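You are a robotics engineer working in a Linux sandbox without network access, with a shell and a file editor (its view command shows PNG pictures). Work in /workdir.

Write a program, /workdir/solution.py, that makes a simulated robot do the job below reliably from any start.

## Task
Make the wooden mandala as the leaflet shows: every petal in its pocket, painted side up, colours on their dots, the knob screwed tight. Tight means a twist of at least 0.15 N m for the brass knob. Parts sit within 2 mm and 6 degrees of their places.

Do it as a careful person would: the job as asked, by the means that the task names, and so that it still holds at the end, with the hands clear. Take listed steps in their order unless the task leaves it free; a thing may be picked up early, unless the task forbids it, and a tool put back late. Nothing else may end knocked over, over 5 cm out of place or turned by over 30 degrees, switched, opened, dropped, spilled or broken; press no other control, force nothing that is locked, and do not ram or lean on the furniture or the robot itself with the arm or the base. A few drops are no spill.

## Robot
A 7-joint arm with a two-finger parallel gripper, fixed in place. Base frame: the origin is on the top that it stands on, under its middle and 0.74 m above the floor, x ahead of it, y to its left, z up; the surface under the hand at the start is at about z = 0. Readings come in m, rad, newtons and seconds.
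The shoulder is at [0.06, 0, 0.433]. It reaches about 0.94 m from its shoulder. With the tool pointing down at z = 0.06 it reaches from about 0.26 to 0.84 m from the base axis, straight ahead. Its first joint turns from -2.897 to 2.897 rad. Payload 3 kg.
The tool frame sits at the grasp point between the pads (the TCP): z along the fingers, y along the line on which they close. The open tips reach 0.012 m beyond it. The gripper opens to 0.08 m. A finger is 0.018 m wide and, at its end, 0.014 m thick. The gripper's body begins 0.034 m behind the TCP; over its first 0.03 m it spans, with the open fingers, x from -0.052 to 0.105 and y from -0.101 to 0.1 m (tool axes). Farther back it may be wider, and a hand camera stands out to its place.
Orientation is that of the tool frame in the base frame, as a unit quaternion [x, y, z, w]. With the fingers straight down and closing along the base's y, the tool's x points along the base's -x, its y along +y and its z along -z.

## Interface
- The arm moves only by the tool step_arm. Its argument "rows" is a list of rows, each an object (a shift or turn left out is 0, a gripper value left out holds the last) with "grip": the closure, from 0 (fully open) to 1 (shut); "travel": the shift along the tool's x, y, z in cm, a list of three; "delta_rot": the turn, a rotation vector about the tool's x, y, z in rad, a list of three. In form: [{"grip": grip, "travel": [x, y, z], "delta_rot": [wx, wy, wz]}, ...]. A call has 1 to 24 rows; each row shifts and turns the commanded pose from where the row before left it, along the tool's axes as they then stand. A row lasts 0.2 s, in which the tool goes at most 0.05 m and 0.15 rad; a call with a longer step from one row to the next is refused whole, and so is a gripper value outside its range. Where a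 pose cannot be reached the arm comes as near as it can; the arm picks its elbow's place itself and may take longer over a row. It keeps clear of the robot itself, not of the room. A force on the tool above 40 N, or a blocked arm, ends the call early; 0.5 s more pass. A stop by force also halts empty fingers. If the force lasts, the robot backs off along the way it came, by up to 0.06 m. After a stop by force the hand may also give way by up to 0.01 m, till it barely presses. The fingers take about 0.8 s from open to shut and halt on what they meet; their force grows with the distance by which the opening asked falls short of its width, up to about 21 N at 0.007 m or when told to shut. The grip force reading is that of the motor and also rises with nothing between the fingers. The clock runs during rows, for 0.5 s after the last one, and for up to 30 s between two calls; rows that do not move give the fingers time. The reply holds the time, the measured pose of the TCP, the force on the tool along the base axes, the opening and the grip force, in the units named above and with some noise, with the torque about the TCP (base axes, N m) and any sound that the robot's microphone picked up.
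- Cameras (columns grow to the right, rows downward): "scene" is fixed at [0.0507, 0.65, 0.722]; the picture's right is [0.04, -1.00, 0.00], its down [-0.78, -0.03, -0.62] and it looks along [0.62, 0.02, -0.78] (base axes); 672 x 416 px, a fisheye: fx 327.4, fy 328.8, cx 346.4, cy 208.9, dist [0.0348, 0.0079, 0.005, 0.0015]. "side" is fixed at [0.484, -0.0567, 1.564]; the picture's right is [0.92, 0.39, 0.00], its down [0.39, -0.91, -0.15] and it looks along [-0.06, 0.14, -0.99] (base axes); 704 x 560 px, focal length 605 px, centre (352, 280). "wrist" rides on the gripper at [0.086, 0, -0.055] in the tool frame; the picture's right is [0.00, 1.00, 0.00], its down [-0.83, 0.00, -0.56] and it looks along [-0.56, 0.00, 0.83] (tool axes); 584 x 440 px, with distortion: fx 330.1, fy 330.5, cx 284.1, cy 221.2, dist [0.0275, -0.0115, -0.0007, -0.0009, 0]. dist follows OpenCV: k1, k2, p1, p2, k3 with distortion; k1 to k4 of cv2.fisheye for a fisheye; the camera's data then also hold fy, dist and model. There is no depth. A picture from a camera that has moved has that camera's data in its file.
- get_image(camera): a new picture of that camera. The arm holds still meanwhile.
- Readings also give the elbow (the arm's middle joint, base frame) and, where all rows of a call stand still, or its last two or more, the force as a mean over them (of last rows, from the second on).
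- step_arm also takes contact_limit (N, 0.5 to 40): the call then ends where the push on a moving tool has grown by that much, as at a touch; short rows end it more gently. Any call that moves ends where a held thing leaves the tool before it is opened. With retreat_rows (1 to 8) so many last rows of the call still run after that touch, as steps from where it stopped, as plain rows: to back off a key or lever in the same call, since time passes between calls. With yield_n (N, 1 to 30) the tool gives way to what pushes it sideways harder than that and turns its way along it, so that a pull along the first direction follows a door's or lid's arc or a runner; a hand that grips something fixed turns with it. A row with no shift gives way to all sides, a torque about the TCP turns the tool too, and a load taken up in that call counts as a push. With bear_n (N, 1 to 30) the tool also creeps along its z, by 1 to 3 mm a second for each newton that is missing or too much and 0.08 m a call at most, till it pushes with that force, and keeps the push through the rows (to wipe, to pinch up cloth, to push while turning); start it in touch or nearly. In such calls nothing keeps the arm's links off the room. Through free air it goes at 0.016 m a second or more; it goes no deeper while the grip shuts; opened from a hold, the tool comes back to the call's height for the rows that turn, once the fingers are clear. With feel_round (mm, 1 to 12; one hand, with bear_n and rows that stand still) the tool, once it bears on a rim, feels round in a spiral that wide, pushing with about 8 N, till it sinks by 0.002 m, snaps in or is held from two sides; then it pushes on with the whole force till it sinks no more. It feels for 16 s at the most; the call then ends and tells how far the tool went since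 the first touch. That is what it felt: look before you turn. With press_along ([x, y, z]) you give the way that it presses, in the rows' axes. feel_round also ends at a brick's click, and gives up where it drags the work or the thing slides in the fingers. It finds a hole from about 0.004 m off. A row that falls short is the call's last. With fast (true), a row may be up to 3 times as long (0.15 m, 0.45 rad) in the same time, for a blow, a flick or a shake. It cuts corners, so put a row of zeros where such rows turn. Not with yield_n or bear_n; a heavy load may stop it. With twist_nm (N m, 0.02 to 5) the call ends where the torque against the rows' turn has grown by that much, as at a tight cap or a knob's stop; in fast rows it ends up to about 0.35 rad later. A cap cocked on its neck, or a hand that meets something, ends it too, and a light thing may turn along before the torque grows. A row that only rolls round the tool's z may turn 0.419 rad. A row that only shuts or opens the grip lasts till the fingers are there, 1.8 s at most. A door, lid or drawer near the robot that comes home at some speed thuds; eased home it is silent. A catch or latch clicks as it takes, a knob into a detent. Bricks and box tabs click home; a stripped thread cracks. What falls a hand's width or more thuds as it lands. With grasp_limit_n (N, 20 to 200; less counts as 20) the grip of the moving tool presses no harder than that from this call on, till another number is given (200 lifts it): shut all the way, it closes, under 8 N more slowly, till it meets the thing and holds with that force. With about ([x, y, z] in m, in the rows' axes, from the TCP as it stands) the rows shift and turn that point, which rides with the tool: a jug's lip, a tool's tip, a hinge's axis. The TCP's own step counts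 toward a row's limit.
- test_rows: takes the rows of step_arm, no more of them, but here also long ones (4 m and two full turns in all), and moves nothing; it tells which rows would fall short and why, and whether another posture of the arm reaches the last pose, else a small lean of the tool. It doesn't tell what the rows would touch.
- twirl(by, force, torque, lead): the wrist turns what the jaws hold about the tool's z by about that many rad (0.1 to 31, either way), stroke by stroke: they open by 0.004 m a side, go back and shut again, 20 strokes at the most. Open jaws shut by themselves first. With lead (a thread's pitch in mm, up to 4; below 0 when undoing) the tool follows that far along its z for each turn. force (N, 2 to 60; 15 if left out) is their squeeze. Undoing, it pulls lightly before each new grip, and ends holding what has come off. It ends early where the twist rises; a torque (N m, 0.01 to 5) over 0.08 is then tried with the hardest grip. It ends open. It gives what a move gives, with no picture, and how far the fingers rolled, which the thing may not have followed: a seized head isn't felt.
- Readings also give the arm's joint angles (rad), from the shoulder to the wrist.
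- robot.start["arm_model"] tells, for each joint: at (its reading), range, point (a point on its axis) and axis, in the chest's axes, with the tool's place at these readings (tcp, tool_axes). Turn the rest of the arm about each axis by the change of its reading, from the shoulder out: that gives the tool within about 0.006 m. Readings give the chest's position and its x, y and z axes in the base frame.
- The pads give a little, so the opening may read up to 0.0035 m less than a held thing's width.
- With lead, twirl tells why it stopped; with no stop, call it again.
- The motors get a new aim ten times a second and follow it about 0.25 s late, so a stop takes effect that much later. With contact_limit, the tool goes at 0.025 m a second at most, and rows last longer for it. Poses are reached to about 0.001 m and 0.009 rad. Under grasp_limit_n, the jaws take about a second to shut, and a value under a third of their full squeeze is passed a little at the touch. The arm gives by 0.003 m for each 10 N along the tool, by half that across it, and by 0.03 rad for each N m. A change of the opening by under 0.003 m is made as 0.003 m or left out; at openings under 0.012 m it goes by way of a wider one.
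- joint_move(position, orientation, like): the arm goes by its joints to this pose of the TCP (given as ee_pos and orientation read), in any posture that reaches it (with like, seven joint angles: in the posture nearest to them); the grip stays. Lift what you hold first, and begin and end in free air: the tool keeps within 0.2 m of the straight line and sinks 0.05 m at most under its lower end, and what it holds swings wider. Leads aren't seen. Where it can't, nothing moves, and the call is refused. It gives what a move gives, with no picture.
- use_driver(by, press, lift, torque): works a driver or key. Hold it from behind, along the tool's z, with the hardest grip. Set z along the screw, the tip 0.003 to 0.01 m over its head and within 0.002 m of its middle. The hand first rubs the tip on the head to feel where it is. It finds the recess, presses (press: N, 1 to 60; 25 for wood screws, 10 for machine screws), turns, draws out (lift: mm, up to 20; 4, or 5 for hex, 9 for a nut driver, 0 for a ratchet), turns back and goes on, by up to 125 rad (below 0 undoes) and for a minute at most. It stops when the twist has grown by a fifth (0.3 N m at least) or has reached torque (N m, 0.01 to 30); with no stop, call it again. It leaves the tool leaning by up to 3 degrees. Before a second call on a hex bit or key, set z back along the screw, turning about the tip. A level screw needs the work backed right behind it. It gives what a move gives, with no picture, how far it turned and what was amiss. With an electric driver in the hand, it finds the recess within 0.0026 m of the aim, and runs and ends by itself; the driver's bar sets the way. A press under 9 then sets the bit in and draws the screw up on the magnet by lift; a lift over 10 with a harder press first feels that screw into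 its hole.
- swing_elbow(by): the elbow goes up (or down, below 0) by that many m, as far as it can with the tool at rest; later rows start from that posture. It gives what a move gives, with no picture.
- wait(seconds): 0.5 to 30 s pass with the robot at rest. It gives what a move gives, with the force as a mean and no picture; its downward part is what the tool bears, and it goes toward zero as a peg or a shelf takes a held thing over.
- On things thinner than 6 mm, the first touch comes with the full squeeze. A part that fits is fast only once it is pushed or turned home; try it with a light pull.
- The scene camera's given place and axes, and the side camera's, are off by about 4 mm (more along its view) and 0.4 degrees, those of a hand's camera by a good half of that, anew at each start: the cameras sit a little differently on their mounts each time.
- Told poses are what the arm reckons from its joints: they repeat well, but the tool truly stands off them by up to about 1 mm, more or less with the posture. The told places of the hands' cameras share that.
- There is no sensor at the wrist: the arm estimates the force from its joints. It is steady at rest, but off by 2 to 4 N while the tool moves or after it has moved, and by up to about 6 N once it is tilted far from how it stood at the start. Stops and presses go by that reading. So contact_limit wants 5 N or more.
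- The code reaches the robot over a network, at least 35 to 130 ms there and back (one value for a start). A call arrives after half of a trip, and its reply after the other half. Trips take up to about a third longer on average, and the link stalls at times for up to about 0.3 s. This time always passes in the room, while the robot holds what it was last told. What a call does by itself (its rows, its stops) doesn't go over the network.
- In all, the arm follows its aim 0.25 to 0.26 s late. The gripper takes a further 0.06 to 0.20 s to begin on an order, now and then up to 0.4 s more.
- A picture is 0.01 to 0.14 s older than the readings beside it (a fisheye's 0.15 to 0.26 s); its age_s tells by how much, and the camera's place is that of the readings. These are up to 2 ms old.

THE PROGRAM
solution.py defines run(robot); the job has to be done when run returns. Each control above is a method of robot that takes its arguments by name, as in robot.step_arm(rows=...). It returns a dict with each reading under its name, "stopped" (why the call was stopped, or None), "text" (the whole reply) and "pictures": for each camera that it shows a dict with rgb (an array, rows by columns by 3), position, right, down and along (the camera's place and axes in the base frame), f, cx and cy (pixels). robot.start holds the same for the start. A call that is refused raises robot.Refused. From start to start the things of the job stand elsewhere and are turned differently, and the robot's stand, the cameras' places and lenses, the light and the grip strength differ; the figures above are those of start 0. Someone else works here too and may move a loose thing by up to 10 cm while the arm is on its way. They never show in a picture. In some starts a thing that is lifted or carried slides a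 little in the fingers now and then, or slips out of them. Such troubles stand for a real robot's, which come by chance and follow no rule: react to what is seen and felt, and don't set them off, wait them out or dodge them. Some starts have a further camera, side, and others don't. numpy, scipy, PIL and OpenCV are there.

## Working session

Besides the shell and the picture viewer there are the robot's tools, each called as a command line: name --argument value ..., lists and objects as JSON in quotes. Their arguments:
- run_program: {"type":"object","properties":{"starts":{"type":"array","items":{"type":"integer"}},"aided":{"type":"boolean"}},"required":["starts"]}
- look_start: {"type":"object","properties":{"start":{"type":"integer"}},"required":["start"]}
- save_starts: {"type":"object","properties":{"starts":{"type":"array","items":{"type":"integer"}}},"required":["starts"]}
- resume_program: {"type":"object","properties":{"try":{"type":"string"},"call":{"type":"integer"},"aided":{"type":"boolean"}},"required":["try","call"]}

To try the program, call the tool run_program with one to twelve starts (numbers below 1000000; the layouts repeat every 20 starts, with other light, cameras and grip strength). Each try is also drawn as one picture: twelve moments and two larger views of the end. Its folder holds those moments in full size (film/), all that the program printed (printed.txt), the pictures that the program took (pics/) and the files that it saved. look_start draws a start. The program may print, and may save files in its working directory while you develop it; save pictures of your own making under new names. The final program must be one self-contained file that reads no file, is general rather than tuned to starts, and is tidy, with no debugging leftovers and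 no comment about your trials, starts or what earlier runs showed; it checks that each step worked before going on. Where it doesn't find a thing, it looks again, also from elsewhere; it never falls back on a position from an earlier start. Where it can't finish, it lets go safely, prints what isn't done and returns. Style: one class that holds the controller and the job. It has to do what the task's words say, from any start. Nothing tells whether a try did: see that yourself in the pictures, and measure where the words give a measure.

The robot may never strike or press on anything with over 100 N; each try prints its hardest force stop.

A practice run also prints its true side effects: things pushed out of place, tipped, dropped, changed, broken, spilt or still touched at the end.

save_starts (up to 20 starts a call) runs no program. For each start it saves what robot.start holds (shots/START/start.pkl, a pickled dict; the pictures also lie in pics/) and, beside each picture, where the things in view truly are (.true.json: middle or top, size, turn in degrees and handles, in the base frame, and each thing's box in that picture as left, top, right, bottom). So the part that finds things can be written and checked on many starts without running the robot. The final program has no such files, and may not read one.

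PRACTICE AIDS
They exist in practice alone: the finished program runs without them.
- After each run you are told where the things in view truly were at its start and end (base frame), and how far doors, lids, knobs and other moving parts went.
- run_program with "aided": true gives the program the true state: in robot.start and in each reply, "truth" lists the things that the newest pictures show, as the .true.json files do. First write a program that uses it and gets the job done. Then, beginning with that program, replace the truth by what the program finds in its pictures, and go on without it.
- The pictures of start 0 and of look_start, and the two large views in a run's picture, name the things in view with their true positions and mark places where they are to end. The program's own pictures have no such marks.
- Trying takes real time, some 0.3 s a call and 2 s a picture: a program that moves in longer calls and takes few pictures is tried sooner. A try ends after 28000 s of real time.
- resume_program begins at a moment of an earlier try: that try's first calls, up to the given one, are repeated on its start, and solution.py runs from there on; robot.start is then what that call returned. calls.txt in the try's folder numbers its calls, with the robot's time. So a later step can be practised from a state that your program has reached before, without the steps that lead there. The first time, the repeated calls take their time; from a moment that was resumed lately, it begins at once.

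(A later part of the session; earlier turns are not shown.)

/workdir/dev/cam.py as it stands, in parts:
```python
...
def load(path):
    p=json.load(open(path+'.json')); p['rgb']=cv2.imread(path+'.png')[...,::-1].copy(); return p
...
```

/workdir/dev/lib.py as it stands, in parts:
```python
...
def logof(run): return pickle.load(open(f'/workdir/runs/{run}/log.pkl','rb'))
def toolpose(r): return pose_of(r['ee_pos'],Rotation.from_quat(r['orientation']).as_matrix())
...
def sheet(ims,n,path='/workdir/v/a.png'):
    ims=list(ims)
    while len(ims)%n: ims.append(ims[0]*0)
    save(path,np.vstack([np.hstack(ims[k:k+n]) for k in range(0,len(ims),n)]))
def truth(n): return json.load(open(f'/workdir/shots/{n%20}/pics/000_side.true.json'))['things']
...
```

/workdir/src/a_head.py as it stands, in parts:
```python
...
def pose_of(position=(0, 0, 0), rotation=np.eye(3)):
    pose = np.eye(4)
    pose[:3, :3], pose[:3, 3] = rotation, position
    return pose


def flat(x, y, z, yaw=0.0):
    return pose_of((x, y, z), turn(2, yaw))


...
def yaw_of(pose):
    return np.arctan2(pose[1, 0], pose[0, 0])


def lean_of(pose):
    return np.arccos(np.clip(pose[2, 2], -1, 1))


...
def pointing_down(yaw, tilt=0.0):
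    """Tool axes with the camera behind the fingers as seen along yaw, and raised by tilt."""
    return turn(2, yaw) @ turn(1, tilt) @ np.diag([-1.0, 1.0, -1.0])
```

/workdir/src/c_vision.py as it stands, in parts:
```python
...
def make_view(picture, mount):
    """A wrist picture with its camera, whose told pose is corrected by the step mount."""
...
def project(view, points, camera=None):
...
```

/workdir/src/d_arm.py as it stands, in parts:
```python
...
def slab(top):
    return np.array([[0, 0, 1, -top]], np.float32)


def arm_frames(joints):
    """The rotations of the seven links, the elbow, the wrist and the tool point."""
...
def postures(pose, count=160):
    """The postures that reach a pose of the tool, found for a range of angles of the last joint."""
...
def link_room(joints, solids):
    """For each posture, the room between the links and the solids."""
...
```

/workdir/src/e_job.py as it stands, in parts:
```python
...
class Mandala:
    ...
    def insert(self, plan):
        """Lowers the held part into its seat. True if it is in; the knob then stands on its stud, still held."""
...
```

```bash
cd /workdir; sed -n 431,842p src/e_job.py; cat src/z_debug.py; cat dev/EXP.py dev/mk.sh dev/ev.sh dev/lib.py
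```

```text
    def settled(self, view, name, pose):
        """A measured pose, made more exact by knowing that the part lies flat, if it seems to."""
        if lean_of(pose) > 0.04:
            return pose
        if abs(pose[2, 3] - self.level) > 0.002:
            return flat(*pose[:3, 3], yaw_of(pose))
        return fit_part(view, name, flat(*pose[:2, 3], self.level, yaw_of(pose)), (0.002, 0.002, 1e-4, 1e-5, 1e-5, 0.03), (3, 2))[1]

    def survey(self, wanted=None):
        """Looks over the table: all of it, or more closely till a part of the wanted name shows."""
        spots = [(-0.15, 0.3), (0.17, 0.36), (0.17, -0.36), (-0.15, -0.3), (-0.25, 0)]
        if wanted:
            spots = [(0, 0)] + spots + [(x, y) for y in (-0.45, -0.25, 0.25, 0.45) for x in (-0.28, 0, 0.28)]
        for x, y in spots:
            point = carry(self.table, np.array([x, y, 0]))
            if distance(point, [solid(box((-0.2, 0.16), (-0.15, 0.24), (-1, 1)))]) < 0:
                point[:2] += 0.12 * point[:2] / np.linalg.norm(point[:2])
            view = self.look_at(point, 0.34 if wanted else 0.42, vary=1.0 if wanted else 0.0)
            if view is not None:
                self.note_parts(view, bool(wanted), wanted)
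            if any(item.name == wanted and item.misses < 3 for item in self.loose):
                return

    def locate(self, name):
        """A loose part of this name whose pose is known exactly, after as much looking as that takes; or None."""
        surveys = 0
        for _ in range(16):
            items = [item for item in self.loose if item.name == name and item.misses < 3]
            if not items:
                if surveys == 2:
                    return None
                surveys += 1
                self.survey(name)
                continue
            item = min(items, key=lambda item: (item.misses, not item.exact, apart(item.pose, self.tool)))
            if item.exact:
                return item
            view = self.look_at(item.pose[:3, 3] + 0.01 * UP, 0.19 + 0.03 * item.misses, vary=item.misses)
            item.misses += 1
            if view is not None:
                near_board = apart(item.pose, self.board) < BOARD_RADIUS + 0.06
                if near_board:
                    self.track_board(view)
                self.note_parts(view, near_board, name)
            if not item.exact and any(item is other for other in self.loose):
                self.study(item)
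            if item.exact:
                item.misses -= 1
        return None

    def sighting(self, item, view, point):
        """The outline of a part near a point as (view, extents, whole), without parts of like colour; or None."""
        alike = {'yellow', 'knob'} if item.name in ('yellow', 'knob') else {item.name}
        others = ([(seat.name, self.board @ seat.pose) for seat in self.seats if seat.filled]
                  + [(other.name, other.pose) for other in self.loose if other.exact and apart(other.pose, item.pose) > 0.015])
        view = self.behind_things(view)
        patch = patch_extents(covered(view, [carry(pose, KINDS[name].body) for name, pose in others if name in alike]),
                              item.name, point)
        return (view, *patch) if patch and patch[1].sum() >= 8 else None

    def study(self, item):
        """Finds out how a part lies, on whichever side, from its outlines in pictures from several sides."""
        part, point, sightings = KINDS[item.name], item.pose[:3, 3] + 0.012 * UP, []
        for heading in self.rng.uniform(0, 2 * np.pi) + 2.2 * np.arange(4):
            view = self.look_at(point, 0.2, 0.5, heading + np.array([0, -0.5, 0.5, -1, 1]))
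            sighting = view and self.sighting(item, view, point)
            if sighting:
                sightings.append(sighting)
                share, pose = fit_body(part, point, sightings)
                if len(sightings) > 1 and share > 1.3 - 0.22 * len(sightings):
                    break
        else:
            return
        if part is not KNOB:
            faces = [pose, flipped(part, pose)]
            prints = [measure_part(view, item.name, face, 0.004, ASKEW) for view, _, _ in sightings for face in faces
                      if face[:3, 2] @ (view.camera[:3, 3] - face[:3, 3]) > 0.08]
            likelier = max(faces, key=lambda face: face[:3, 2] @ (0.5 * self.facing * [1, 1, 0] - UP))
            pose = next((face for face in prints if face is not None), likelier)
        item.pose, item.exact = at_rest(part, pose, self.level), True

    def confirm(self, item, view):
        """Measures a loose part again. True if it still lies where it was."""
        part, view = KINDS[item.name], self.behind_things(view)
        if lean_of(item.pose) >= TUMBLED:
            sighting = self.sighting(item, view, carry(item.pose, part.centre))
            if sighting and (np.abs(outline_errors(part, item.pose, [sighting])) < 5).mean() > 0.5:
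                return True
        else:
            spread = (0.002, 0.002, 0.0003, 1e-3, 1e-3, 1e-3) if part is KNOB else RESTING
            share, pose = fit_part(view, item.name, item.pose, spread, (8, 4, 2))
            step = offset(item.pose, pose)
            if share > 0.6 and np.linalg.norm(step[:3]) < 0.004 and np.linalg.norm(step[3:]) < 0.1:
                item.pose = self.settled(view, item.name, pose)
                return True
        item.exact = False
        self.note_parts(view, apart(item.pose, self.board) < BOARD_RADIUS + 0.06, item.name)
        return False

    def track_held(self, view):
        """Measures how the held part sits in the fingers. True if the picture shows it."""
        name, guess = self.held.name, self.tool @ self.held.pose
        spread = (0.002, 0.002, 0.0003, 1e-3, 1e-3, 1e-3) if name == 'knob' else (0.002, 0.002, 0.002, 0.05, 0.05, 0.05)
        share, pose = fit_part(view, name, guess, spread, (8, 4, 2))
        if share < 0.75 and name != 'knob':
            part = KINDS[name]
            found = [fit_part(view, name, search(view, grey, part.art, part.outline, nudge(guess, [0, 0, z, 0, pitch, 0]), 0.02,
                                                 0.001, np.linspace(-0.3, 0.3, 7), 3)[1], ASKEW, (10, 6, 3, 2))
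                     for z, pitch in ((0, 0), (-0.006, 0), (0, 0.2), (0, -0.2))]
            share, pose = max(found, key=lambda fit: fit[0])
        if share < (0.35 if name == 'knob' else 0.7):
            return False
        self.held.pose = np.linalg.inv(self.tool) @ pose
        return True

    def sits(self, seat, view):
        """Whether a picture shows a part in its seat, flat and all the way down."""
        home = self.board @ seat.pose
        part = KINDS[seat.name]
        above = [other for other in self.seats if other.filled and other.pose[2, 3] > seat.pose[2, 3]]
        view = covered(self.behind_things(view), [carry(self.board @ other.pose, KINDS[other.name].body) for other in above])
        spread = (2e-4, 2e-4, 0.003, 1e-3, 1e-3, 1e-3) if part is KNOB else (0.002, 0.002, 0.002, 0.05, 0.05, 0.05)
        share, pose = fit_part(view, seat.name, home, spread, (6, 3, 2))
        step = offset(home, pose)
        return (share > 0.7 and np.linalg.norm(step[:2]) < 0.0018 and abs(step[2]) < 0.0013
                and np.linalg.norm(step[3:5]) < 0.045 and (part.repeats > 1 or abs(step[5]) < 0.07))

    # ------------------------------------------------------------ handling

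    def still_holds(self):
        """Whether the part is still between the fingers. If not, it is to be looked for below them."""
        if self.held and self.gap < 0.6 * self.held.gap:
            self.add_loose(self.held.name, flat(*self.tool[:2, 3], self.level), False)
            self.held = None
            self.set_gap(min(WIDEST, self.gap + 0.012))
        return self.held is not None

    def pick_up(self, item, plan):
        """Takes a part, if it still lies where it was. True once it hangs in the fingers."""
        self.set_gap(plan.opening)
        if not self.travel(plan.start):
            item.failed.append(item.pose @ plan.grip)
            return False
        if not self.confirm(item, self.look()):
            return False
        tool = item.pose @ plan.grip
        waiting = shifted(tool, plan.rise)
        self.glide(waiting)
        if self.feel_to(shifted(tool, 0.003 * UP)) and self.feel_to(tool) or np.linalg.norm(offset(self.tool, tool)[:3]) < 0.002:
            self.command('step_arm', rows=[{'grip': 1.0}])
            if -(0.6 * plan.width if plan.seat is None else 0.005) < self.gap - plan.width < 0.003:
                self.loose.remove(item)
                self.held = SimpleNamespace(name=item.name, gap=self.gap, pose=np.linalg.inv(self.tool) @ item.pose)
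                self.held.pose[1, 3] = np.linalg.inv(plan.grip)[1, 3]
            else:
                self.set_gap(plan.opening)
        if self.held is None:
            item.failed.append(tool)
            item.exact = False
        self.back_out(waiting, 0.003)
        return self.still_holds()

    def let_go(self):
        """Opens the fingers just enough to free the part."""
        self.held = None
        self.set_gap(self.gap + 0.005 + 0.035 * self.gap)

    def free_places(self, near, room=0.085):
        """Poses on bare table where a part is easy to take, the nearest to a pose first."""
        places = [carry(self.table, np.array([x, y, 0])) for x in np.arange(-0.3, 0.1, 0.04) for y in np.arange(-0.44, 0.45, 0.04)]
        places = [flat(*place[:2], self.level) for place in places
                  if 0.3 < np.linalg.norm((place - SHOULDER)[:2]) < 0.68 and distance(place + 0.08 * UP, self.walls) > 0.1]
        return sorted((place for place in places if apart(place, self.board) > BOARD_RADIUS + room - 0.015
                       and all(apart(place, item.pose) > room for item in self.loose)), key=lambda place: apart(place, near))

    def lower(self, pose):
        """Lowers the held part by feel onto the table, to a pose below the tool, and leaves it there."""
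        waiting, tool = self.aim, pose @ np.linalg.inv(self.held.pose)
        self.feel_to(shifted(tool, 0.004 * UP))
        self.glide(shifted(tool, -0.001 * UP), 0.001, contact_limit=TOUCH)
        if self.still_holds():
            self.add_loose(self.held.name, flat(*(self.tool @ self.held.pose)[:2, 3], self.level), False)
            self.facing = pose[:3, 2]
            self.rise(0.0005)
            self.let_go()
        self.back_out(waiting, 0.005)

    def put_down(self, pose):
        """Carries the held part to a pose on the table and lays it there. True once the hand is empty."""
        part, grip = KINDS[self.held.name], np.linalg.inv(self.held.pose)
        pose = grounded(part, pose, grip, self.level)
        end = self.stances(shifted(pose, 0.004 * UP), grip, part, self.gap + 0.007, self.things_near(pose), 0.002)
        if end is not None and self.take_stance(end) and self.still_holds():
            self.lower(pose)
        return not self.still_holds()

    def moved_to(self, part, pose, place, spin):
        """A part's pose on the table at a place: turned by spin, and levelled unless it has tumbled."""
        if lean_of(pose) < TUMBLED:
            return place @ flat(0, 0, 0, yaw_of(pose) + spin)
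        turned = pose_of(place[:3, 3], turn(2, spin) @ pose[:3, :3])
        return shifted(turned, (self.level - carry(turned, part.body)[:, 2].min()) * UP)

    def lay_aside(self):
        """Frees the hand of what it holds, onto the nearest bare piece of table."""
        for place in self.free_places(self.tool)[:12]:
            for spin in (0, 1, -1):
                if not self.still_holds() or self.put_down(
                        self.moved_to(KINDS[self.held.name], self.tool @ self.held.pose, place, spin)):
                    return

    def seats_for(self, name):
        """The empty seats of a part as (cost, pose, seat); those that are hard to reach are to be filled first."""
        return [(4 * np.linalg.norm((self.board @ seat.pose)[:2, 3] - SHOULDER[:2]) * (name == 'dotted'),
                 self.board @ seat.pose @ flat(0, 0, 0, 2 * np.pi * k / KINDS[name].repeats), seat)
                for seat in self.seats if seat.name == name and not seat.filled for k in range(KINDS[name].repeats)]

    def plan_roll(self, item):
        """A way to roll a tumbled part over where it lies; or None."""
        part, best = KINDS[item.name], None
        for cost, grip, width, after in rolls(part, item.pose, self.level):
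            if best and cost > best.cost - 1.5:
                break
            plan = self.choose_grip(item, [(cost, grip, width)], [(0, after, None)])
            if (plan and (best is None or plan.cost < best.cost)
                    and can_follow(plan.start, tool_at(plan.end), self.walls + self.clutter())):
                best = plan
        return best

    def next_step(self, item, enough=0.0):
        """A way to take a part to its seat or, if it has tumbled, to roll it over; or None."""
        if lean_of(item.pose) < TUMBLED:
            return self.choose_grip(item, grips(KINDS[item.name]), self.seats_for(item.name), enough)
        return self.plan_roll(item)

    def relay(self, item):
        """Moves a part from where its next step cannot be taken to a place where it can."""
        part, tumbled = KINDS[item.name], lean_of(item.pose) >= TUMBLED
        spots = self.free_places(item.pose, 0.13 if tumbled else 0.085)[:24:3] + self.free_places(item.pose)[1::4]
        for place in spots:
            poses = [self.moved_to(part, item.pose, place, k * np.pi / 4) for k in range(8 if tumbled or part.repeats == 1 else 1)]
            others, self.loose = self.loose, [other for other in self.loose if other is not item]
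            onward = [(self.next_step(Loose(item.name, pose), 2.5), pose) for pose in poses]
            self.loose = others
            places = [(0.5 * plan.cost, shifted(pose, 0.002 * UP), None) for plan, pose in onward if plan]
            plan = places and self.choose_grip(item, rough_grips(part, item.pose), places)
            if plan:
                if self.pick_up(item, plan):
                    self.put_down(plan.pose)
                return
        item.misses += 1
        item.exact = False
        self.loose = [other for other in self.loose if other.exact or other is item or apart(other.pose, item.pose) > 0.08]

    def turn_over(self, item):
        """Rolls a tumbled part a quarter turn toward lying face up, or brings it to where that can be done."""
        lean, low = lean_of(item.pose), carry(item.pose, KINDS[item.name].body)[:, 2].min()
        rests = low < self.level + 0.004 and (abs(lean - np.pi / 2) < 0.25 or lean > (2.3 if item.name == 'knob' else 3.0))
        plan = rests and self.plan_roll(item)
        if not plan:
            self.relay(item)
        elif self.pick_up(item, plan) and self.glide(shifted(plan.pose @ plan.grip, plan.fall)) and self.still_holds():
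            self.lower(plan.pose)
< truncated lines 264-335 >
...irl(3.0, KNOB_TORQUE)
                if state != 'free':
                    break
            if state == 'firm':
                self.regrip(low)
                self.stroke(low, 0.45, 25)
            self.rise(LIFT)
            above = self.joints
            if state == 'gone':
                return False
            if self.verify(seat) and state == 'firm':
                return True
            if attempt == 2 or not self.travel(above):
                break
            self.set_gap(KNOB_CLEAR + 0.01)
            self.glide(self.over_stud(low + 0.03))
            self.feel_to(self.over_stud(low))
            self.twirl(-3.0, 0.4)
        raise RuntimeError('I cannot get the knob down and tight')

    def verify(self, seat):
        """Whether a part is seen to sit in its seat, from where the hand is or else from two other sides."""
        seat.filled = True
        for attempt in range(3):
            view = self.look_at((self.board @ seat.pose)[:3, 3], 0.2, 0.6, vary=2 * attempt) if attempt else self.look()
            if view is not None and not self.track_board(view):
                view = self.regain_board()
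            if view is not None and self.sits(seat, view):
                return True
        seat.filled = False
        return False

    def fit(self, name):
        """Brings one part of this name into its seat. True once it is seen to sit there."""
        for item in self.loose:
            item.misses = min(item.misses, 1)
        for _ in range(14):
            item = self.locate(name)
            if item is None:
                return False
            if lean_of(item.pose) >= TUMBLED:
                self.turn_over(item)
            elif (plan := self.next_step(item)) is None:
                self.relay(item)
            elif self.pick_up(item, plan) and self.insert(plan):
                if self.screw_down(plan.seat) if name == 'knob' else self.verify(plan.seat):
                    return True
                self.add_loose(name, flat(*plan.pose[:2, 3], self.level), False)
            if self.still_holds():
                self.lay_aside()
        return False

    def build(self):
        self.rise(max(0.0, 0.42 - self.tool[2, 3]))
        view, self.board = self.find_board()
        view = self.find_leaflet(view)
        self.calibrate()
        self.measure_leaflet(view, self.table)
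        self.survey()
        for step in LEAFLET_STEPS:
            put_off = [name for name in step if not self.fit(name)]
            missing = [name for name in put_off if not self.fit(name)]
            if missing:
                raise RuntimeError('I cannot seat: ' + ', '.join(missing))

    def run(self):
        try:
            self.build()
            print('The mandala is done.')
        except RuntimeError as trouble:
            print(f'Not done. {trouble}.')
            if self.still_holds():
                self.lay_aside()
        self.rise(0.05)


def run(robot):
    Mandala(robot).run()


# ---------------------------------------------------------------- DEBUG (not part of the final program)
import pickle as _pickle, time as _time, traceback as _tb, functools as _ft
_LOG = []
_T = open('trace.txt', 'w')
_depth = [0]
np.set_printoptions(suppress=True, linewidth=200, precision=4)
def _fmt(x):
    if isinstance(x, np.ndarray) and x.shape == (4, 4): return f'<{x[0,3]*1e3:.1f} {x[1,3]*1e3:.1f} {x[2,3]*1e3:.1f} y{np.degrees(yaw_of(x)):.1f} l{np.degrees(lean_of(x)):.1f}>'
    if isinstance(x, np.ndarray): return str(np.round(x, 3)) if x.size < 9 else 'arr'
    if isinstance(x, (SimpleNamespace, Loose)):
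        if hasattr(x, 'rgb'): return 'view'
        return '{' + ' '.join(f'{k}={_fmt(v)}' for k, v in vars(x).items() if k not in ('failed', 'start', 'end', 'seat')) + '}'
    if isinstance(x, (list, tuple)): return '[' + ' '.join(_fmt(v) for v in x) + ']' if len(x) < 5 else f'list{len(x)}'
    if isinstance(x, (float, np.floating)): return f'{x:.4g}'
    return str(x)
def _say(*a):
    _T.write('  ' * _depth[0] + ' '.join(str(x) for x in a) + '\n'); _T.flush()
def _wrap(name):
    f = getattr(Mandala, name)
    @_ft.wraps(f)
    def g(self, *a, **k):
        t = _time.process_time()
        if name in _BIG: _say(f'> {name}', *map(_fmt, a), f'@{self.reading["clock"]}')
        _depth[0] += 1
        try: r = f(self, *a, **k)
        finally: _depth[0] -= 1
        extra = ''
        if name == 'study': extra = _fmt(a[0])
        if name == 'track_board': extra = _fmt(self.board)
        if name == 'track_held' and self.held: extra = _fmt(self.held.pose) + ' world ' + _fmt(self.tool @ self.held.pose)
        if name == 'feel_to' and r: return r
        if name in ('next_step', 'plan_roll') and not any(a[0] is i for i in self.loose): return r
        if name == 'pick_up' and self.held: extra = _fmt(self.held.pose)
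        if name == 'close_in': extra = str(np.round(np.r_[self.tool[:3, 3] - a[0][:3, 3], offset(a[0], self.tool)[3:]] * 1e3, 2))
        if name == 'calibrate': extra = f'{self.mount*1e3} {_fmt(self.board)} {[s.name for s in self.seats[:7]]}'
        if name in ('note_parts',): extra = ' '.join(f'{i.name}{"*"*i.exact}({i.pose[0,3]*1e3:.0f},{i.pose[1,3]*1e3:.0f})' for i in self.loose)
        _say(f'{"<" if name in _BIG else "-"} {name}', *([] if name in _BIG else map(_fmt, a)), '=', _fmt(r), extra, f'cpu {_time.process_time()-t:.1f}')
        return r
    setattr(Mandala, name, g)
_BIG = [n for n in ('fit', 'locate', 'relay', 'pick_up', 'insert', 'screw_down', 'lay_aside', 'survey', 'calibrate', 'find_board', 'find_leaflet', 'put_down', 'audit', 'turn_over', 'verify', 'fetch', 'regain_board', 'tighten', 'study') if hasattr(Mandala, n)]
for _n in _BIG + [n for n in ('next_step', 'plan_roll', 'look_at', 'travel', 'track_board', 'track_held', 'sits', 'confirm', 'note_parts', 'close_in', 'feel_to') if hasattr(Mandala, n)]: _wrap(_n)
_fp = fit_part
def fit_part(view, name, guess, *a, **k):
    r = _fp(view, name, guess, *a, **k)
    _say('  fit', name, f'{r[0]:.2f}', _fmt(r[1]), np.round(offset(guess, r[1]) * 1e3, 1))
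    return r
_fb = fit_body
def fit_body(part, point, S):
    r = _fb(part, point, S)
    _say('  body', len(S), f'{r[0]:.2f}', np.round(carry(r[1], np.array([0, 0, part.height / 2])) * 1e3, 1), _fmt(r[1]))
    return r
def _truth(r, *names):
    t = r.get_image(camera='wrist').get('truth') or []
    t = t['things'] if isinstance(t, dict) else t
    return [(x['name'], x['centre'], x['yaw'], x['tilt']) for x in t if any(n in x['name'] for n in names)]
def _restore(job, run):
    st = _pickle.load(open(f'/workdir/runs/{run}/state.pkl', 'rb'))
    for k, v in st.items():
        if k not in ('aim', 'loose', 'held'): setattr(job, k, v)
    job.loose = [Loose(**i) for i in st['loose']]
class _Robot:
    def __init__(s, r): s.r = r; s.start = r.start; s.Refused = r.Refused; s.last = r.start; s.n = 0
    def __getattr__(s, name):
        def call(**k):
            if s.n > 1300: raise KeyboardInterrupt('too many calls')
            try: r = getattr(s.r, name)(**k)
            except s.r.Refused as e: _say('  REFUSED', name, str(e)[:200]); s.n += 1; raise
            s.n += 1
            if name == 'get_image':
                _LOG.append((s.n, {k: v for k, v in s.last.items() if k != 'pictures'}, r['pictures']['wrist'], r.get('truth'))); _say(f'  pic {len(_LOG)-1} call {s.n}')
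            else:
                s.last = r
                if r['stopped'] or name not in ('step_arm', 'joint_move') or 'thud' in r['text'] or 'sound' in r['text']:
                    rest = [l for l in r['text'].split('\n') if l.split(':')[0] not in ('clock', 'ee_pos', 'orientation', 'force', 'moment', 'finger_gap', 'grasp_force', 'joint angles', 'elbow', 'chest position', 'chest axes', "joints allow a turn about the tool's z of")]
                    _say(f'  call {s.n}', name, r['ee_pos'], 'F', r['force'], r['moment'], 'gap', r['finger_gap'], r['grasp_force'], str(r['stopped'])[:70], str(rest)[:330] if name != 'step_arm' or 'changed by as much' not in r['text'] else '')
                if name == 'joint_move' and np.abs(np.array(r['joint angles']) - k['like']).max() > 0.12 and not r['stopped']: _say('  posture off', np.round(np.array(r['joint angles']) - k['like'], 2), np.round(k['like'], 2))
                if name == 'step_arm' and k['rows'][0].get('grip') == 1.0: _say('  shut', r['finger_gap'], r['grasp_force'])
            return r
        return call
def run(robot):
    r = _Robot(robot); job = Mandala(r)
    import os
    try:
        if os.path.exists('/workdir/dev/EXP.py'): exec(open('/workdir/dev/EXP.py').read(), globals()); experiment(job, r)
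        else: job.run()
    except KeyboardInterrupt: _say('CAP'); print('CAP')
    except Exception: _say(_tb.format_exc()); raise
    finally:
        _pickle.dump(_LOG, open('log.pkl', 'wb')); _pickle.dump({k: [vars(i) for i in v] if k == 'loose' else v for k, v in vars(job).items() if k not in ('robot', 'reading')}, open('state.pkl', 'wb'))
def _near(name):
    t = _LOG[-1][3]; t = t['things'] if isinstance(t, dict) else t
    return t
def _tell(job, item, tag):
    c = carry(item.pose, np.array([0, 0, KINDS[item.name].height / 2]))
    t = min([x for x in _near(item.name) if item.name in x['name']] or [None], key=lambda x: x and np.linalg.norm(np.array(x['centre']) - c))
    _say('STATE', tag, item.name, np.round(c * 1e3, 1), f'y{np.degrees(yaw_of(item.pose)):.0f} l{np.degrees(lean_of(item.pose)):.0f}', t and (t['centre'], t['yaw'], t['tilt']), 'pic', len(_LOG) - 1)
def experiment(job, r):
    job.rise(max(0.0, 0.42 - job.tool[2, 3]))
    view, job.board = job.find_board()
    view = job.find_leaflet(view)
    job.calibrate(); job.measure_leaflet(view, job.table); job.survey()
    for name in ('knob', 'yellow', 'dotted', 'disc', 'red'):
        part = KINDS[name]; goal = 'down'; item = job.locate(name)
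        for step in range(12):
            if item is None: _say('LOST'); break
            _tell(job, item, goal)
            lean = lean_of(item.pose)
            if goal == 'down' and lean > 2.3: goal = 'up'
            if goal == 'up' and lean < TUMBLED: break
            if goal == 'down':
                item.pose = flipped(part, item.pose)
                job.confirm = lambda item, view: True
            job.turn_over(item)
            if goal == 'down': del job.confirm; job.facing = -job.facing
            if job.still_holds(): job.lay_aside()
            if any(item is o for o in job.loose): _say('NOT TAKEN'); item.exact = False; item.pose = flat(*item.pose[:2, 3], job.level)
            else: item = job.loose[-1]
            others = [o for o in job.loose if o is not item and o.name == name]
            for o in others: o.misses = 3
            item = job.locate(name)
#!/bin/bash
cd /workdir/src
if [ "$1" = final ]; then cat [a-y]_*.py > ../solution.py; else cat [a-z]_*.py > ../solution.py; fi
python -m py_compile ../solution.py && wc -l ../solution.py
#!/bin/bash
# events of runs
for d in "$@"; do d=$(basename $d); echo "== $d: $(cat /workdir/runs/$d/printed.txt | tail -2 | tr '\n' ' ')"; grep -n "call [0-9]* [a-z_]* \[\|= False\|= None  cpu.*locate\|> relay\|> lay_aside\|> regain\|> survey \w\|Error\|> turn_over\|> audit\|> hunt" /workdir/runs/$d/trace.txt | grep -v "feel_to.*= False\|note_parts\|twirl.* None \[" | sed 's/  */ /g; s/stopped in row/row/; s/the force on the tool changed by as much as was aske.*/TOUCH/; s/{name=\([a-z]*\)[^}]*}/\1/g; s/{[^}]*}//g; s/ F \[.*\] gap/ gap/; s/cpu.*//; s/ \[.mean force.*rolled/ rolled/; s/step_arm //; s/, .stopped.*//' | cut -c1-${W:-130} | head -${N:-40}; done
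import sys,glob,pickle,time,json
for f in sorted(glob.glob('/workdir/src/[a-y]_*.py')): exec(compile(open(f).read(),f,'exec'))
np.set_printoptions(suppress=True,linewidth=200,precision=4)
def save(path,rgb): cv2.imwrite(path,np.ascontiguousarray(np.clip(rgb,0,255).astype(np.uint8)[...,::-1]))
def logof(run): return pickle.load(open(f'/workdir/runs/{run}/log.pkl','rb'))
def toolpose(r): return pose_of(r['ee_pos'],Rotation.from_quat(r['orientation']).as_matrix())
def overlay(view,items,scale=2):
    im=cv2.resize(np.clip(view.rgb*(1-0.3*view.hidden[...,None]),0,255).astype(np.uint8),None,fx=scale,fy=scale,interpolation=cv2.INTER_CUBIC)
    for pts in items:
        for u in project(view,pts): cv2.circle(im,tuple(np.clip(np.round(((u+.5)*scale-.5)*16),-1e6,1e6).astype(int).tolist()),12,(0,255,255),-1,cv2.LINE_AA,4)
    return im
def sheet(ims,n,path='/workdir/v/a.png'):
    ims=list(ims)
    while len(ims)%n: ims.append(ims[0]*0)
    save(path,np.vstack([np.hstack(ims[k:k+n]) for k in range(0,len(ims),n)]))
def truth(n): return json.load(open(f'/workdir/shots/{n%20}/pics/000_side.true.json'))['things']
def fingers0(tool,gap):
    out=[]
    for s in (1,-1):
        out.append(carry(tool,np.array([(x,s*(gap/2+y),z) for x in(-.009,.009) for y,z in((0,.012),(.014,.012),(0,-.008),(.016,-.008))])))
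        out.append(carry(tool,np.array([(x,s*(gap/2+y),z) for x in(-.011,.011) for y,z in((0,-.006),(.016,-.006),(0.01,-.045),(.032,-.045))])))
    return out
def calib(views,board,mount=np.zeros(6),reaches=(6,3,2)):
    step=np.r_[np.zeros(6),mount]
    for reach in reaches:
        pose=nudge(board,step[:6])
        for v in views: v.camera=nudge(v.told,step[6:])
        E=[find_edges(v,bluish(v.rgb),BOARD,refine(v,bluish(v.rgb),BOARD,pose,[.01,.01,.005,.005,.005,.05],(reach,3))[1],2) for v in views]
        f=lambda s: np.concatenate([edge_errors(v,e,nudge(board,s[:6]),nudge(v.told,s[6:])) for v,e in zip(views,E)])
        step=solve(f,step,np.array([.02,.02,.005,1e-5,1e-5,.1,.005,.005,.005,.01,.01,.01]),reach/2)
    for v in views: v.camera=nudge(v.told,step[6:])
    return nudge(board,step[:6]),step[6:],f(step).std()
def calib(views,board,mount=np.zeros(6)):
    E=[]
    for v in views:
        im=bluish(v.rgb); q,p=refine(v,im,BOARD,board,[.01,.01,.005,.01,.01,.05],(12,5,2)); E.append(find_edges(v,im,BOARD,p,2))
    f=lambda s: np.concatenate([edge_errors(v,e,nudge(board,s[:6]),nudge(nudge(v.told,s[6:12]),s[12+6*i:18+6*i])) for i,(v,e) in enumerate(zip(views,E))])
    sp=np.r_[[.02,.02,.002,1e-5,1e-5,.1,.004,.004,.004,.006,.006,.006],[3e-4,3e-4,3e-4,6e-4,6e-4,6e-4]*len(views)]
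    step=np.zeros(len(sp))
    for tol in (3,0.4): step=solve(f,step,sp,tol)
    for v in views: v.camera=nudge(v.told,step[6:12])
    return nudge(board,step[:6]),step[6:12],f(step).std()
def backproject(v,pose,z,uv):
    K=np.array([[v.focal[0],0,v.centre[0]],[0,v.focal[1],v.centre[1]],[0,0,1]])
    n=cv2.undistortPoints(uv.reshape(-1,1,2).astype(float),K,v.dist).reshape(-1,2); c=np.linalg.inv(pose)@v.camera
    r=np.c_[n,np.ones(len(n))]@c[:3,:3].T; return (c[:3,3]+r*((z-c[2,3])/r[:,2])[:,None])[:,:2]
def segdist(P,path):
    a,b=path[:-1],path[1:]; d=b-a; t=np.clip(((P[:,None]-a)*d).sum(2)/(d*d).sum(1),0,1); w=P[:,None]-a-t[...,None]*d
    D=np.linalg.norm(w,axis=2); j=D.argmin(1); i=np.arange(len(P)); return D[i,j]*np.sign(w[i,j,0]*d[j,1]-w[i,j,1]*d[j,0])
```

```bash
cd /workdir; sed -n 692,768p src/e_job.py; cat dev/crop.py dev/show.py dev/t1.py; grep -n "call 54[5-9]\|call 55[0-2]" -A1 runs/026_start66/trace.txt | cut -c1-500
```

```text
        elif self.pick_up(item, plan) and self.glide(shifted(plan.pose @ plan.grip, plan.fall)) and self.still_holds():
            self.lower(plan.pose)

    def insert(self, plan):
        """Lowers the held part into its seat. True if it is in; the knob then stands on its stud, still held."""
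        seat, home, entry = plan.seat, np.linalg.inv(self.board) @ plan.pose, self.entry(plan.seat)
        if not self.travel(plan.end):
            return False
        for x, y in ((0, 0), (0, 0), (0.6, 0), (-0.6, 0), (0, 0.6), (0, -0.6), (1.1, 0), (-1.1, 0)):
            if not self.still_holds():
                return False
            view = self.look()
            if not self.track_held(view):
                return False
            if not self.track_board(view):
                self.regain_board()
            if not self.still_holds():
                return False
            pose, grip = self.board @ home @ flat(x / 1000, y / 1000, 0), np.linalg.inv(self.held.pose)
            end = self.stances(shifted(pose, 0.001 * UP), grip, KINDS[seat.name], self.gap + 0.007, self.things_near(pose),
                               entry + 0.001)
            if end is None:
                return False
            goal = pose @ grip
            waiting = shifted(goal, end.rise)
            if np.linalg.norm(offset(self.tool, waiting) * [10, 10, 10, 1, 1, 1]) > 0.15:
                if not self.take_stance(end):
                    return False
                continue
            if self.glide(waiting) and self.close_in(shifted(goal, (entry + 0.0015) * UP)):
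                self.feel_to(shifted(self.aim, (goal[2, 3] + 0.0007 - self.tool[2, 3]) * UP), 0.001)
                short = self.tool[2, 3] - goal[2, 3]
                if self.still_holds() and short < entry + (0.002 if seat.name == 'knob' else -0.0025):
                    if seat.name != 'knob':
                        self.let_go()
                        self.back_out(waiting, entry)
                    return True
            self.back_out(waiting, 0.003)
        return False

    def over_stud(self, height, spin=0.0):
        """The tool's pose upright over the stud, at its present heading but for a turn by spin."""
        return pose_of(self.board[:3, 3] + height * UP, pointing_down(yaw_of(self.aim) + np.pi - spin))

    def stroke(self, height, angle, squeeze):
        """Turns the knob by an angle with a squeeze so light that the fingers slip where it is tight."""
        self.command('step_arm', rows=[{'grip': 1.0}], grasp_limit_n=squeeze)
        self.glide(self.over_stud(height, angle))
        self.command('step_arm', rows=[{'grip': 1 - KNOB_CLEAR / WIDEST}], grasp_limit_n=200)

    def regrip(self, height):
        """Brings the open fingers round the knob, wherever it has drawn the board, with room to turn on."""
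        self.track_board(self.look())
        self.glide(self.over_stud(height, np.clip(-1.2 - self.joints[6], -2.4, 2.4)))

    def twirl(self, by, torque):
        """Turns the knob by feel, and ends with open fingers. Tells whether it is 'firm', 'free' or 'gone'."""
        self.command('twirl', by=by, force=20, torque=torque, lead=np.sign(by) * KNOB_PITCH)
        self.aim, text = self.tool, self.reading['text']
        self.set_gap(max(self.gap, KNOB_CLEAR))
        return 'firm' if 'rose to the torque' in text else 'gone' if 'shut on nothing' in text else 'free'

    def screw_down(self, seat):
        """Turns the knob, which stands on the stud, till it is down and tight. False if it has left the stud."""
        low, height = seat.pose[2, 3] + self.held.pose[2, 3] + 0.0012, self.tool[2, 3] - self.level
        self.held = None
        for angle in [np.clip(1.0 - self.joints[6], 0.5, 2.4)] + [2.4] * 14:
            height = max(low, height - angle * KNOB_PITCH / 2000 / np.pi)
            self.stroke(height, angle, 20)
            self.glide(self.over_stud(height, -2.4))
        for attempt in range(3):
            for _ in range(6):
                self.regrip(low)
                state = self.twirl(3.0, KNOB_TORQUE)
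                if state != 'free':
                    break
            if state == 'firm':
exec(open('/workdir/dev/lib.py').read())
ims=[]
for a in sys.argv[1:]:
    if '_' in a: L=logof(a)
    else: ims.append(np.asarray(L[int(a)][2]['rgb'])[110:330,150:420])
sheet(ims,min(5,len(ims)))
exec(open('/workdir/dev/lib.py').read())
ims=[]; L=None; cur=None
for a in sys.argv[1:]:
    if '_' in a: L=logof(a)
    else: ims.append(np.asarray(L[int(a)][2]['rgb']))
sheet(ims,min(3,len(ims)))
from lib import *
run=sys.argv[1]; L=logof(run); st=pickle.load(open(f'/workdir/runs/{run}/state.pkl','rb')); data=pickle.load(open(f'/workdir/runs/{run}/data.pkl','rb')); ims=[]
for name,pose,t,a,b in data:
    part=KINDS[name]; c=np.r_[t['centre'][:2],0.01]+[.01,-.008,0]; S=[]
    for k in range(a,b):
        v=make_view(L[k][2],st['mount']); v=covered(v,[carry(toolpose(L[k][1]),f) for f in fingers(L[k][1]['finger_gap'])],4)
        e=patch_extents(v,name,c)
        if e: S.append((v,*e))
    for sub in (S[:1],S[:2],S):
        t0=time.time(); q,p=fit_body(part,c,sub); e=outline_errors(part,p,sub)
        print(name,len(sub),f'{q:.2f}',np.round(carry(p,np.array([0,0,part.height/2]))*1e3,1),f'yaw {np.degrees(yaw_of(p)):.0f} lean {np.degrees(lean_of(p)):.0f} x.z {p[2,0]:.2f} low {carry(p,part.body)[:,2].min()*1e3:.1f} mean {e.mean():.2f} sd {e.std():.2f}',t['centre'],t['yaw'],t['tilt'],f'{time.time()-t0:.1f}s')
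802:      call 548 step_arm [-0.0447, -0.5001, 0.0232] F [-1.6, 1.1, 2.2] [-0.02, -0.46, -0.05] gap 0.0568 42.7 stopped in row 13: the arm was blocked (forearm on something outside); ['the forearm leant on something, up to 57 N', 'hardest press of base, trunk or arm so far: 56 N', 'stops so far: 1', 'stopped in row 13: the arm was blocked (forearm on something outside); the commanded pose is now the measured one']
803:      call 549 step_arm [-0.0443, -0.5007, 0.0229] F [-1.7, 1.4, 1.7] [-0.01, -0.38, 0.05] gap 0.0568 43.5 stopped in row 1: the arm was blocked (forearm on something outside);  ['the forearm leant on something, up to 41 N', 'hardest press of base, trunk or arm so far: 56 N', 'stops so far: 2', 'stopped in row 1: the arm was blocked (forearm on something outside); the commanded pose is now the measured one']
804-  - feel_to <-45.4 -499.4 20.4 y-151.1 l130.1> = False  cpu 0.0
805:    call 550 step_arm [-0.044, -0.5012, 0.0231] F [-1.3, 0.5, 0.7] [0.0, -0.27, -0.01] gap 0.0568 43.0 stopped in row 4: the arm was blocked (forearm on something outside);  ['the forearm leant on something, up to 45 N', 'hardest press of base, trunk or arm so far: 56 N', 'stops so far: 3', 'stopped in row 4: the arm was blocked (forearm on something outside); the commanded pose is now the measured one']
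806-< turn_over = None  cpu 0.3
```

```bash
cd /workdir; sed -n 785,812p runs/026_start66/trace.txt | cut -c1-260; ls runs/026_start66 runs/026_start66/film; sed -n 545,552p runs/026_start66/calls.txt | cut -c1-400; python - <<'E'
import sys; sys.path.insert(0,'dev')
from lib import *
st=pickle.load(open('runs/026_start66/state.pkl','rb')); print(st['table'],st['board'])
for t in truth(66): print({k:t[k] for k in t if k in('name','centre','size','yaw','top')})
E
```

```text
      body 1 1.00 [ -44.3 -499.    28. ] <-38.9 -496.2 28.0 y-62.5 l89.7>
      - travel [-1.758  0.547  0.001  2.236 -0.002  0.362 -3.213] = True  cpu 0.0
        pic 98 call 538
    - look_at [-0.035 -0.498  0.012] 0.2 0.5 [2.459 1.959 2.959 1.459 3.459] = view  cpu 0.1
      body 2 1.00 [ -45.  -499.1   29. ] <-39.7 -496.3 29.0 y-61.8 l90.1>
      fit disc 0.92 <-40.0 -496.4 28.9 y-61.1 l89.8> [  0.2   0.9   0.3  -3.1  12.1 -60.7]
  < study = None {name=disc pose=<-40.0 -496.4 29.1 y-61.1 l90.0> exact=True misses=1} cpu 0.5
< locate = {name=disc pose=<-40.0 -496.4 29.1 y-61.1 l90.0> exact=True misses=0}  cpu 2.8
STATE up disc [ -45.2 -499.3   29.1] y-61 l90 ([-0.045, -0.499, 0.029], 119.0, 90) pic 98
> turn_over {name=disc pose=<-40.0 -496.4 29.1 y-61.1 l90.0> exact=True misses=0} @848.6
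  - plan_roll {name=disc pose=<-40.0 -496.4 29.1 y-61.1 l90.0> exact=True misses=0} = {cost=2.204 grip=<0.0 -0.0 6.0 y-100.8 l122.7> width=0.05834 opening=0.07134 pose=<-44.6 -498.9 10.6 y-50.5 l7.5> rise=[0.    0.    0.052] fall=[0.    0.    0.052]}  cpu 0.1
  > pick_up {name=disc pose=<-40.0 -496.4 29.1 y-61.1 l90.0> exact=True misses=0} {cost=2.204 grip=<0.0 -0.0 6.0 y-100.8 l122.7> width=0.05834 opening=0.07134 pose=<-44.6 -498.9 10.6 y-50.5 l7.5> rise=[0.    0.    0.052] fall=[0.    0.    0.052]} @848.6
    - travel [-1.913  0.745  0.031  1.948  0.448  0.935 -2.748] = True  cpu 0.0
      pic 99 call 541
    - confirm {name=disc pose=<-40.0 -496.4 29.1 y-61.1 l90.0> exact=True misses=0} view = True  cpu 0.1
      shut 0.0568 43.0
  < pick_up = True <-5.1 0.0 3.0 y-95.8 l122.6> cpu 0.1
      call 548 step_arm [-0.0447, -0.5001, 0.0232] F [-1.6, 1.1, 2.2] [-0.02, -0.46, -0.05] gap 0.0568 42.7 stopped in row 13: the arm was blocked (forearm on something outside); ['the forearm leant on something, up to 57 N', 'hardest press of base, trunk or a
      call 549 step_arm [-0.0443, -0.5007, 0.0229] F [-1.7, 1.4, 1.7] [-0.01, -0.38, 0.05] gap 0.0568 43.5 stopped in row 1: the arm was blocked (forearm on something outside);  ['the forearm leant on something, up to 41 N', 'hardest press of base, trunk or ar
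  - feel_to <-45.4 -499.4 20.4 y-151.1 l130.1> = False  cpu 0.0
    call 550 step_arm [-0.044, -0.5012, 0.0231] F [-1.3, 0.5, 0.7] [0.0, -0.27, -0.01] gap 0.0568 43.0 stopped in row 4: the arm was blocked (forearm on something outside);  ['the forearm leant on something, up to 45 N', 'hardest press of base, trunk or arm so
< turn_over = None  cpu 0.3
> locate disc @871.8
    - travel [-1.172  0.608 -0.469  2.427  0.128  0.013 -2.199] = True  cpu 0.0
      pic 100 call 556
  - look_at [-0.043 -0.501  0.01 ] 0.19 = view  cpu 0.2
      fit disc 1.00 <-43.0 -500.2 0.2 y1.5 l0.1> [-0.1 -0.   0.3 -0.9  0.3 25.8]
      fit disc 1.00 <-42.9 -500.2 -0.1 y1.5 l0.0> [ 0.1  0.   0.   0.  -0.   0.1]
runs/026_start66:
calls.txt
film
film.png
log.pkl
pics
printed.txt
solution.py
state.pkl
trace.txt

runs/026_start66/film:
00_0s.png
01_37s.png
02_75s.png
03_125s.png
04_180s.png
05_254s.png
06_352s.png
07_485s.png
08_634s.png
09_781s.png
10_914s.png
11_1039s.png
545 858.0 s step_arm
546 859.1 s step_arm
547 862.7 s step_arm
548 866.1 s step_arm
549 867.0 s step_arm
550 868.4 s step_arm
551 869.1 s step_arm
552 870.6 s step_arm
[[ 0.7092  0.705  -0.      0.2165]
 [-0.705   0.7092  0.     -0.2166]
 [ 0.      0.      1.      0.    ]
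 [ 0.      0.      0.      1.    ]] [[ 0.9431  0.3324  0.      0.1926]
 [-0.3324  0.9431 -0.     -0.235 ]
 [-0.      0.      1.     -0.0001]
 [ 0.      0.      0.      1.    ]]
{'name': 'red petal', 'centre': [0.406, 0.04, 0.008], 'size': [0.061, 0.042, 0.016], 'yaw': -36.0}
{'name': 'orange petal', 'centre': [0.214, -0.61, 0.008], 'size': [0.061, 0.042, 0.016], 'yaw': -11.0}
{'name': 'yellow petal', 'centre': [0.399, -0.167, 0.008], 'size': [0.061, 0.042, 0.016], 'yaw': -8.0}
{'name': 'green petal', 'centre': [0.12, -0.435, 0.008], 'size': [0.061, 0.042, 0.016], 'yaw': -42.0}
{'name': 'blue petal', 'centre': [0.578, -0.195, 0.008], 'size': [0.061, 0.042, 0.016], 'yaw': -83.0}
{'name': 'purple petal', 'centre': [-0.018, -0.317, 0.008], 'size': [0.061, 0.042, 0.016], 'yaw': -67.0}
{'name': 'pink petal', 'centre': [0.496, 0.082, 0.008], 'size': [0.061, 0.042, 0.016], 'yaw': -101.0}
{'name': 'dotted petal', 'centre': [0.358, 0.133, 0.01], 'size': [0.054, 0.024, 0.019], 'yaw': 88.0}
{'name': 'dotted petal', 'centre': [0.044, -0.382, 0.01], 'size': [0.054, 0.024, 0.019], 'yaw': 153.0}
{'name': 'dotted petal', 'centre': [0.534, -0.111, 0.01], 'size': [0.054, 0.024, 0.019], 'yaw': -21.0}
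{'name': 'dotted petal', 'centre': [-0.117, -0.241, 0.01], 'size': [0.054, 0.024, 0.019], 'yaw': -32.0}
{'name': 'dotted petal', 'centre': [0.214, 0.023, 0.01], 'size': [0.054, 0.024, 0.019], 'yaw': 14.0}
{'name': 'dotted petal', 'centre': [0.029, -0.687, 0.01], 'size': [0.054, 0.024, 0.019], 'yaw': -113.0}
{'name': 'dotted petal', 'centre': [0.377, -0.064, 0.01], 'size': [0.054, 0.024, 0.019], 'yaw': 73.0}
{'name': 'scalloped disc', 'centre': [0.018, -0.584, 0.006], 'size': [0.058, 0.058, 0.012], 'yaw': 43.0}
{'name': 'brass knob', 'centre': [0.041, -0.51, 0.009], 'size': [0.028, 0.028, 0.017], 'yaw': 117.0}
```

look_start --start 66

```text
clock: 0.0
ee_pos: [0.1418, -0.4128, 0.2468]
orientation: [0.0, 1.0, 0.0, 0.0]
force: [0.0, 0.0, 0.0]
moment: [0.0, 0.0, 0.0]
finger_gap: 0.08
grasp_force: 0.0
joint angles: [-1.344, -0.021, -0.031, 2.662, 0.0, 0.501, -1.374]
elbow: [0.0749, -0.0739, 0.7509]
chest position: [0.0, 0.0002, 0.433]
chest axes: [[1.0, 0.0, 0.0], [0.0, 1.0, 0.0], [0.0, 0.0, 1.0]]
pictures: runs/027_start66/pics/000_scene.png, runs/027_start66/pics/000_wrist.png, runs/027_start66/pics/000_side.png
```

View /workdir/runs/027_start66/pics/000_side.png

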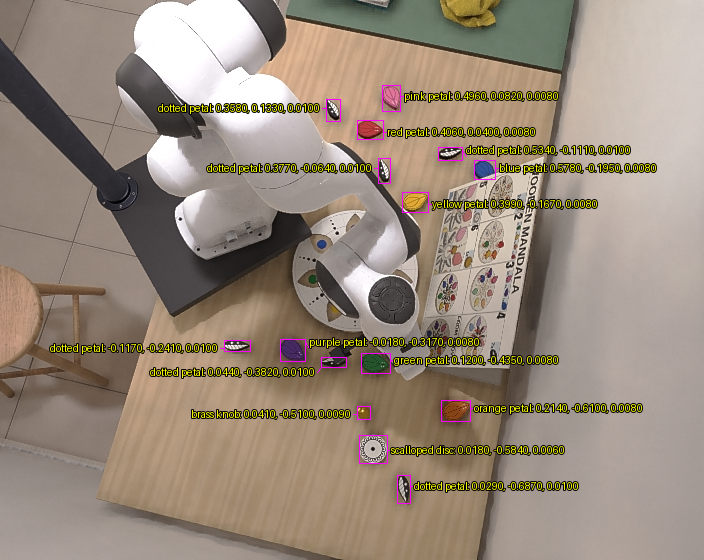

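```bash
cd /workdir; python - <<'E'
import sys; sys.path.insert(0,'dev')
from lib import *
st=pickle.load(open('runs/026_start66/state.pkl','rb'))
L=logof('026_start66')
print(toolpose(L[99][1]))
# posture at the roll's end
tool=flat(-.0447,-.5001,.0232)
for yaw in (np.radians(-151.1+180),):
  for tilt in (0.87,-0.87):
    p=pose_of((-.0447,-.5001,.0232),pointing_down(yaw,tilt)); print(tilt,np.degrees(yaw_of(p)),np.degrees(lean_of(p)))
    J=postures(p); j0=np.array([-1.913,0.745,0.031,1.948,0.448,0.935,-2.748])
    room=link_room(J,st['walls']+[slab(0.024)])
    for j,r in list(zip(J,room))[::12]:
        R,e,w,t=arm_frames(j); print(np.round(j,2),round(r,3),e,w)
E
```

```text
[[-0.7379 -0.4804  0.474  -0.0446]
 [-0.4041  0.877   0.2599 -0.4991]
 [-0.5406  0.0003 -0.8413  0.0812]
 [ 0.      0.      0.      1.    ]]
0.87 -151.1 130.15267182361836
[-0.62  1.46 -0.67  1.85  2.28 -0.21 -3.58] -0.001 [ 0.2925 -0.2274  0.4028] [ 0.1568 -0.4312  0.0957]
[-0.59  1.45 -0.65  1.95  1.88 -0.19 -3.14] 0.006 [ 0.2992 -0.2205  0.4042] [ 0.1436 -0.3964  0.0894]
[-2.8   1.46  0.97  2.26 -2.59  1.61 -0.8 ] 0.019 [-0.2178 -0.1712  0.4198] [ 0.0287 -0.3872  0.2034]
[-2.14  0.91  0.47  2.18 -2.15  1.1  -0.37] 0.019 [-0.067  -0.2691  0.5676] [ 0.0321 -0.4212  0.2194]
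[-0.83  1.12 -0.77  2.07 -1.75  0.19  0.06] 0.019 [ 0.2279 -0.2672  0.517 ] [ 0.0468 -0.4557  0.2238]
[-0.57  1.48 -1.03  1.96 -1.88 -0.19  0.49] 0.019 [ 0.2909 -0.2305  0.4188] [ 0.0702 -0.4842  0.2159]
[-0.58  1.51 -1.    1.85 -2.28 -0.21  0.92] 0.019 [ 0.2888 -0.2318  0.4092] [ 0.0979 -0.5017  0.1972]
[-0.59  1.51 -0.93  1.77 -2.69 -0.22  1.36] 0.019 [ 0.2867 -0.2333  0.4041] [ 0.1248 -0.5047  0.171 ]
[-0.64  1.39 -0.6   2.09  1.34 -0.26 -2.64] -0.01 [ 0.2914 -0.2303  0.4238] [ 0.1169 -0.3625  0.0977]
[-0.59  1.4  -0.66  2.2   0.93 -0.23 -2.21] -0.007 [ 0.3001 -0.2212  0.4239] [ 0.0892 -0.3454  0.1167]
[-0.55  1.4  -0.74  2.27  0.48 -0.23 -1.78] 0.01 [ 0.3041 -0.2169  0.4258] [ 0.0623 -0.3426  0.143 ]
[-0.53  1.42 -0.84  2.3   0.02 -0.22 -1.34] 0.019 [ 0.3061 -0.2145  0.4256] [ 0.0412 -0.3548  0.1718]
[-0.51  1.45 -0.94  2.28 -0.44 -0.23 -0.91] 0.019 [ 0.3062 -0.2143  0.4227] [ 0.0298 -0.3795  0.1979]
[-0.51  1.48 -1.02  2.21 -0.88 -0.23 -0.48] 0.019 [ 0.3045 -0.216   0.4173] [ 0.0301 -0.4124  0.2164]
[-0.51  1.53 -1.07  2.1  -1.3  -0.26 -0.05] 0.019 [ 0.3026 -0.217   0.4065] [ 0.0422 -0.4474  0.2239]
-0.87 -151.1 130.15267182361836
[-1.2   1.43 -0.95  1.54  1.37  1.83 -3.14] -0.018 [ 0.1119 -0.3224  0.4303] [-0.1334 -0.5493  0.2239]
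[-2.14  1.06  0.21  1.63  0.33  1.21 -2.71] -0.018 [-0.0955 -0.2742  0.5185] [-0.1558 -0.5195  0.2178]
[-2.68  1.34  0.8   1.63 -0.38  1.22 -2.28] -0.018 [-0.2002 -0.1968  0.4492] [-0.1832 -0.5002  0.2005]
```

```bash
cd /workdir; cat > dev/k4.py <<'E'
from lib import *
ims=[]
for run,ids in (('026_start66',(13,17,19,25,31,41,47)),('026_start75',(11,13,15,21,27,33,39))):
    L=logof(run); st=pickle.load(open(f'/workdir/runs/{run}/state.pkl','rb'))
    for k in ids:
        v=make_view(L[k][2],st['mount']); t=L[k][3]; t=t['things'] if isinstance(t,dict) else t
        t=[x for x in t if 'knob' in x['name']][0]
        u=project(v,np.array(t['centre'])).astype(int)
        c=v.rgb[u[1]-40:u[1]+40,u[0]-40:u[0]+40]
        im=cv2.resize(c,(240,240),interpolation=cv2.INTER_CUBIC); cv2.putText(im,f"{k} t{t['tilt']}",(3,15),0,.5,(0,0,0))
        ims.append(im)
sheet(ims,5)
E
cd dev; python k4.py
```

```text
(no output)
```

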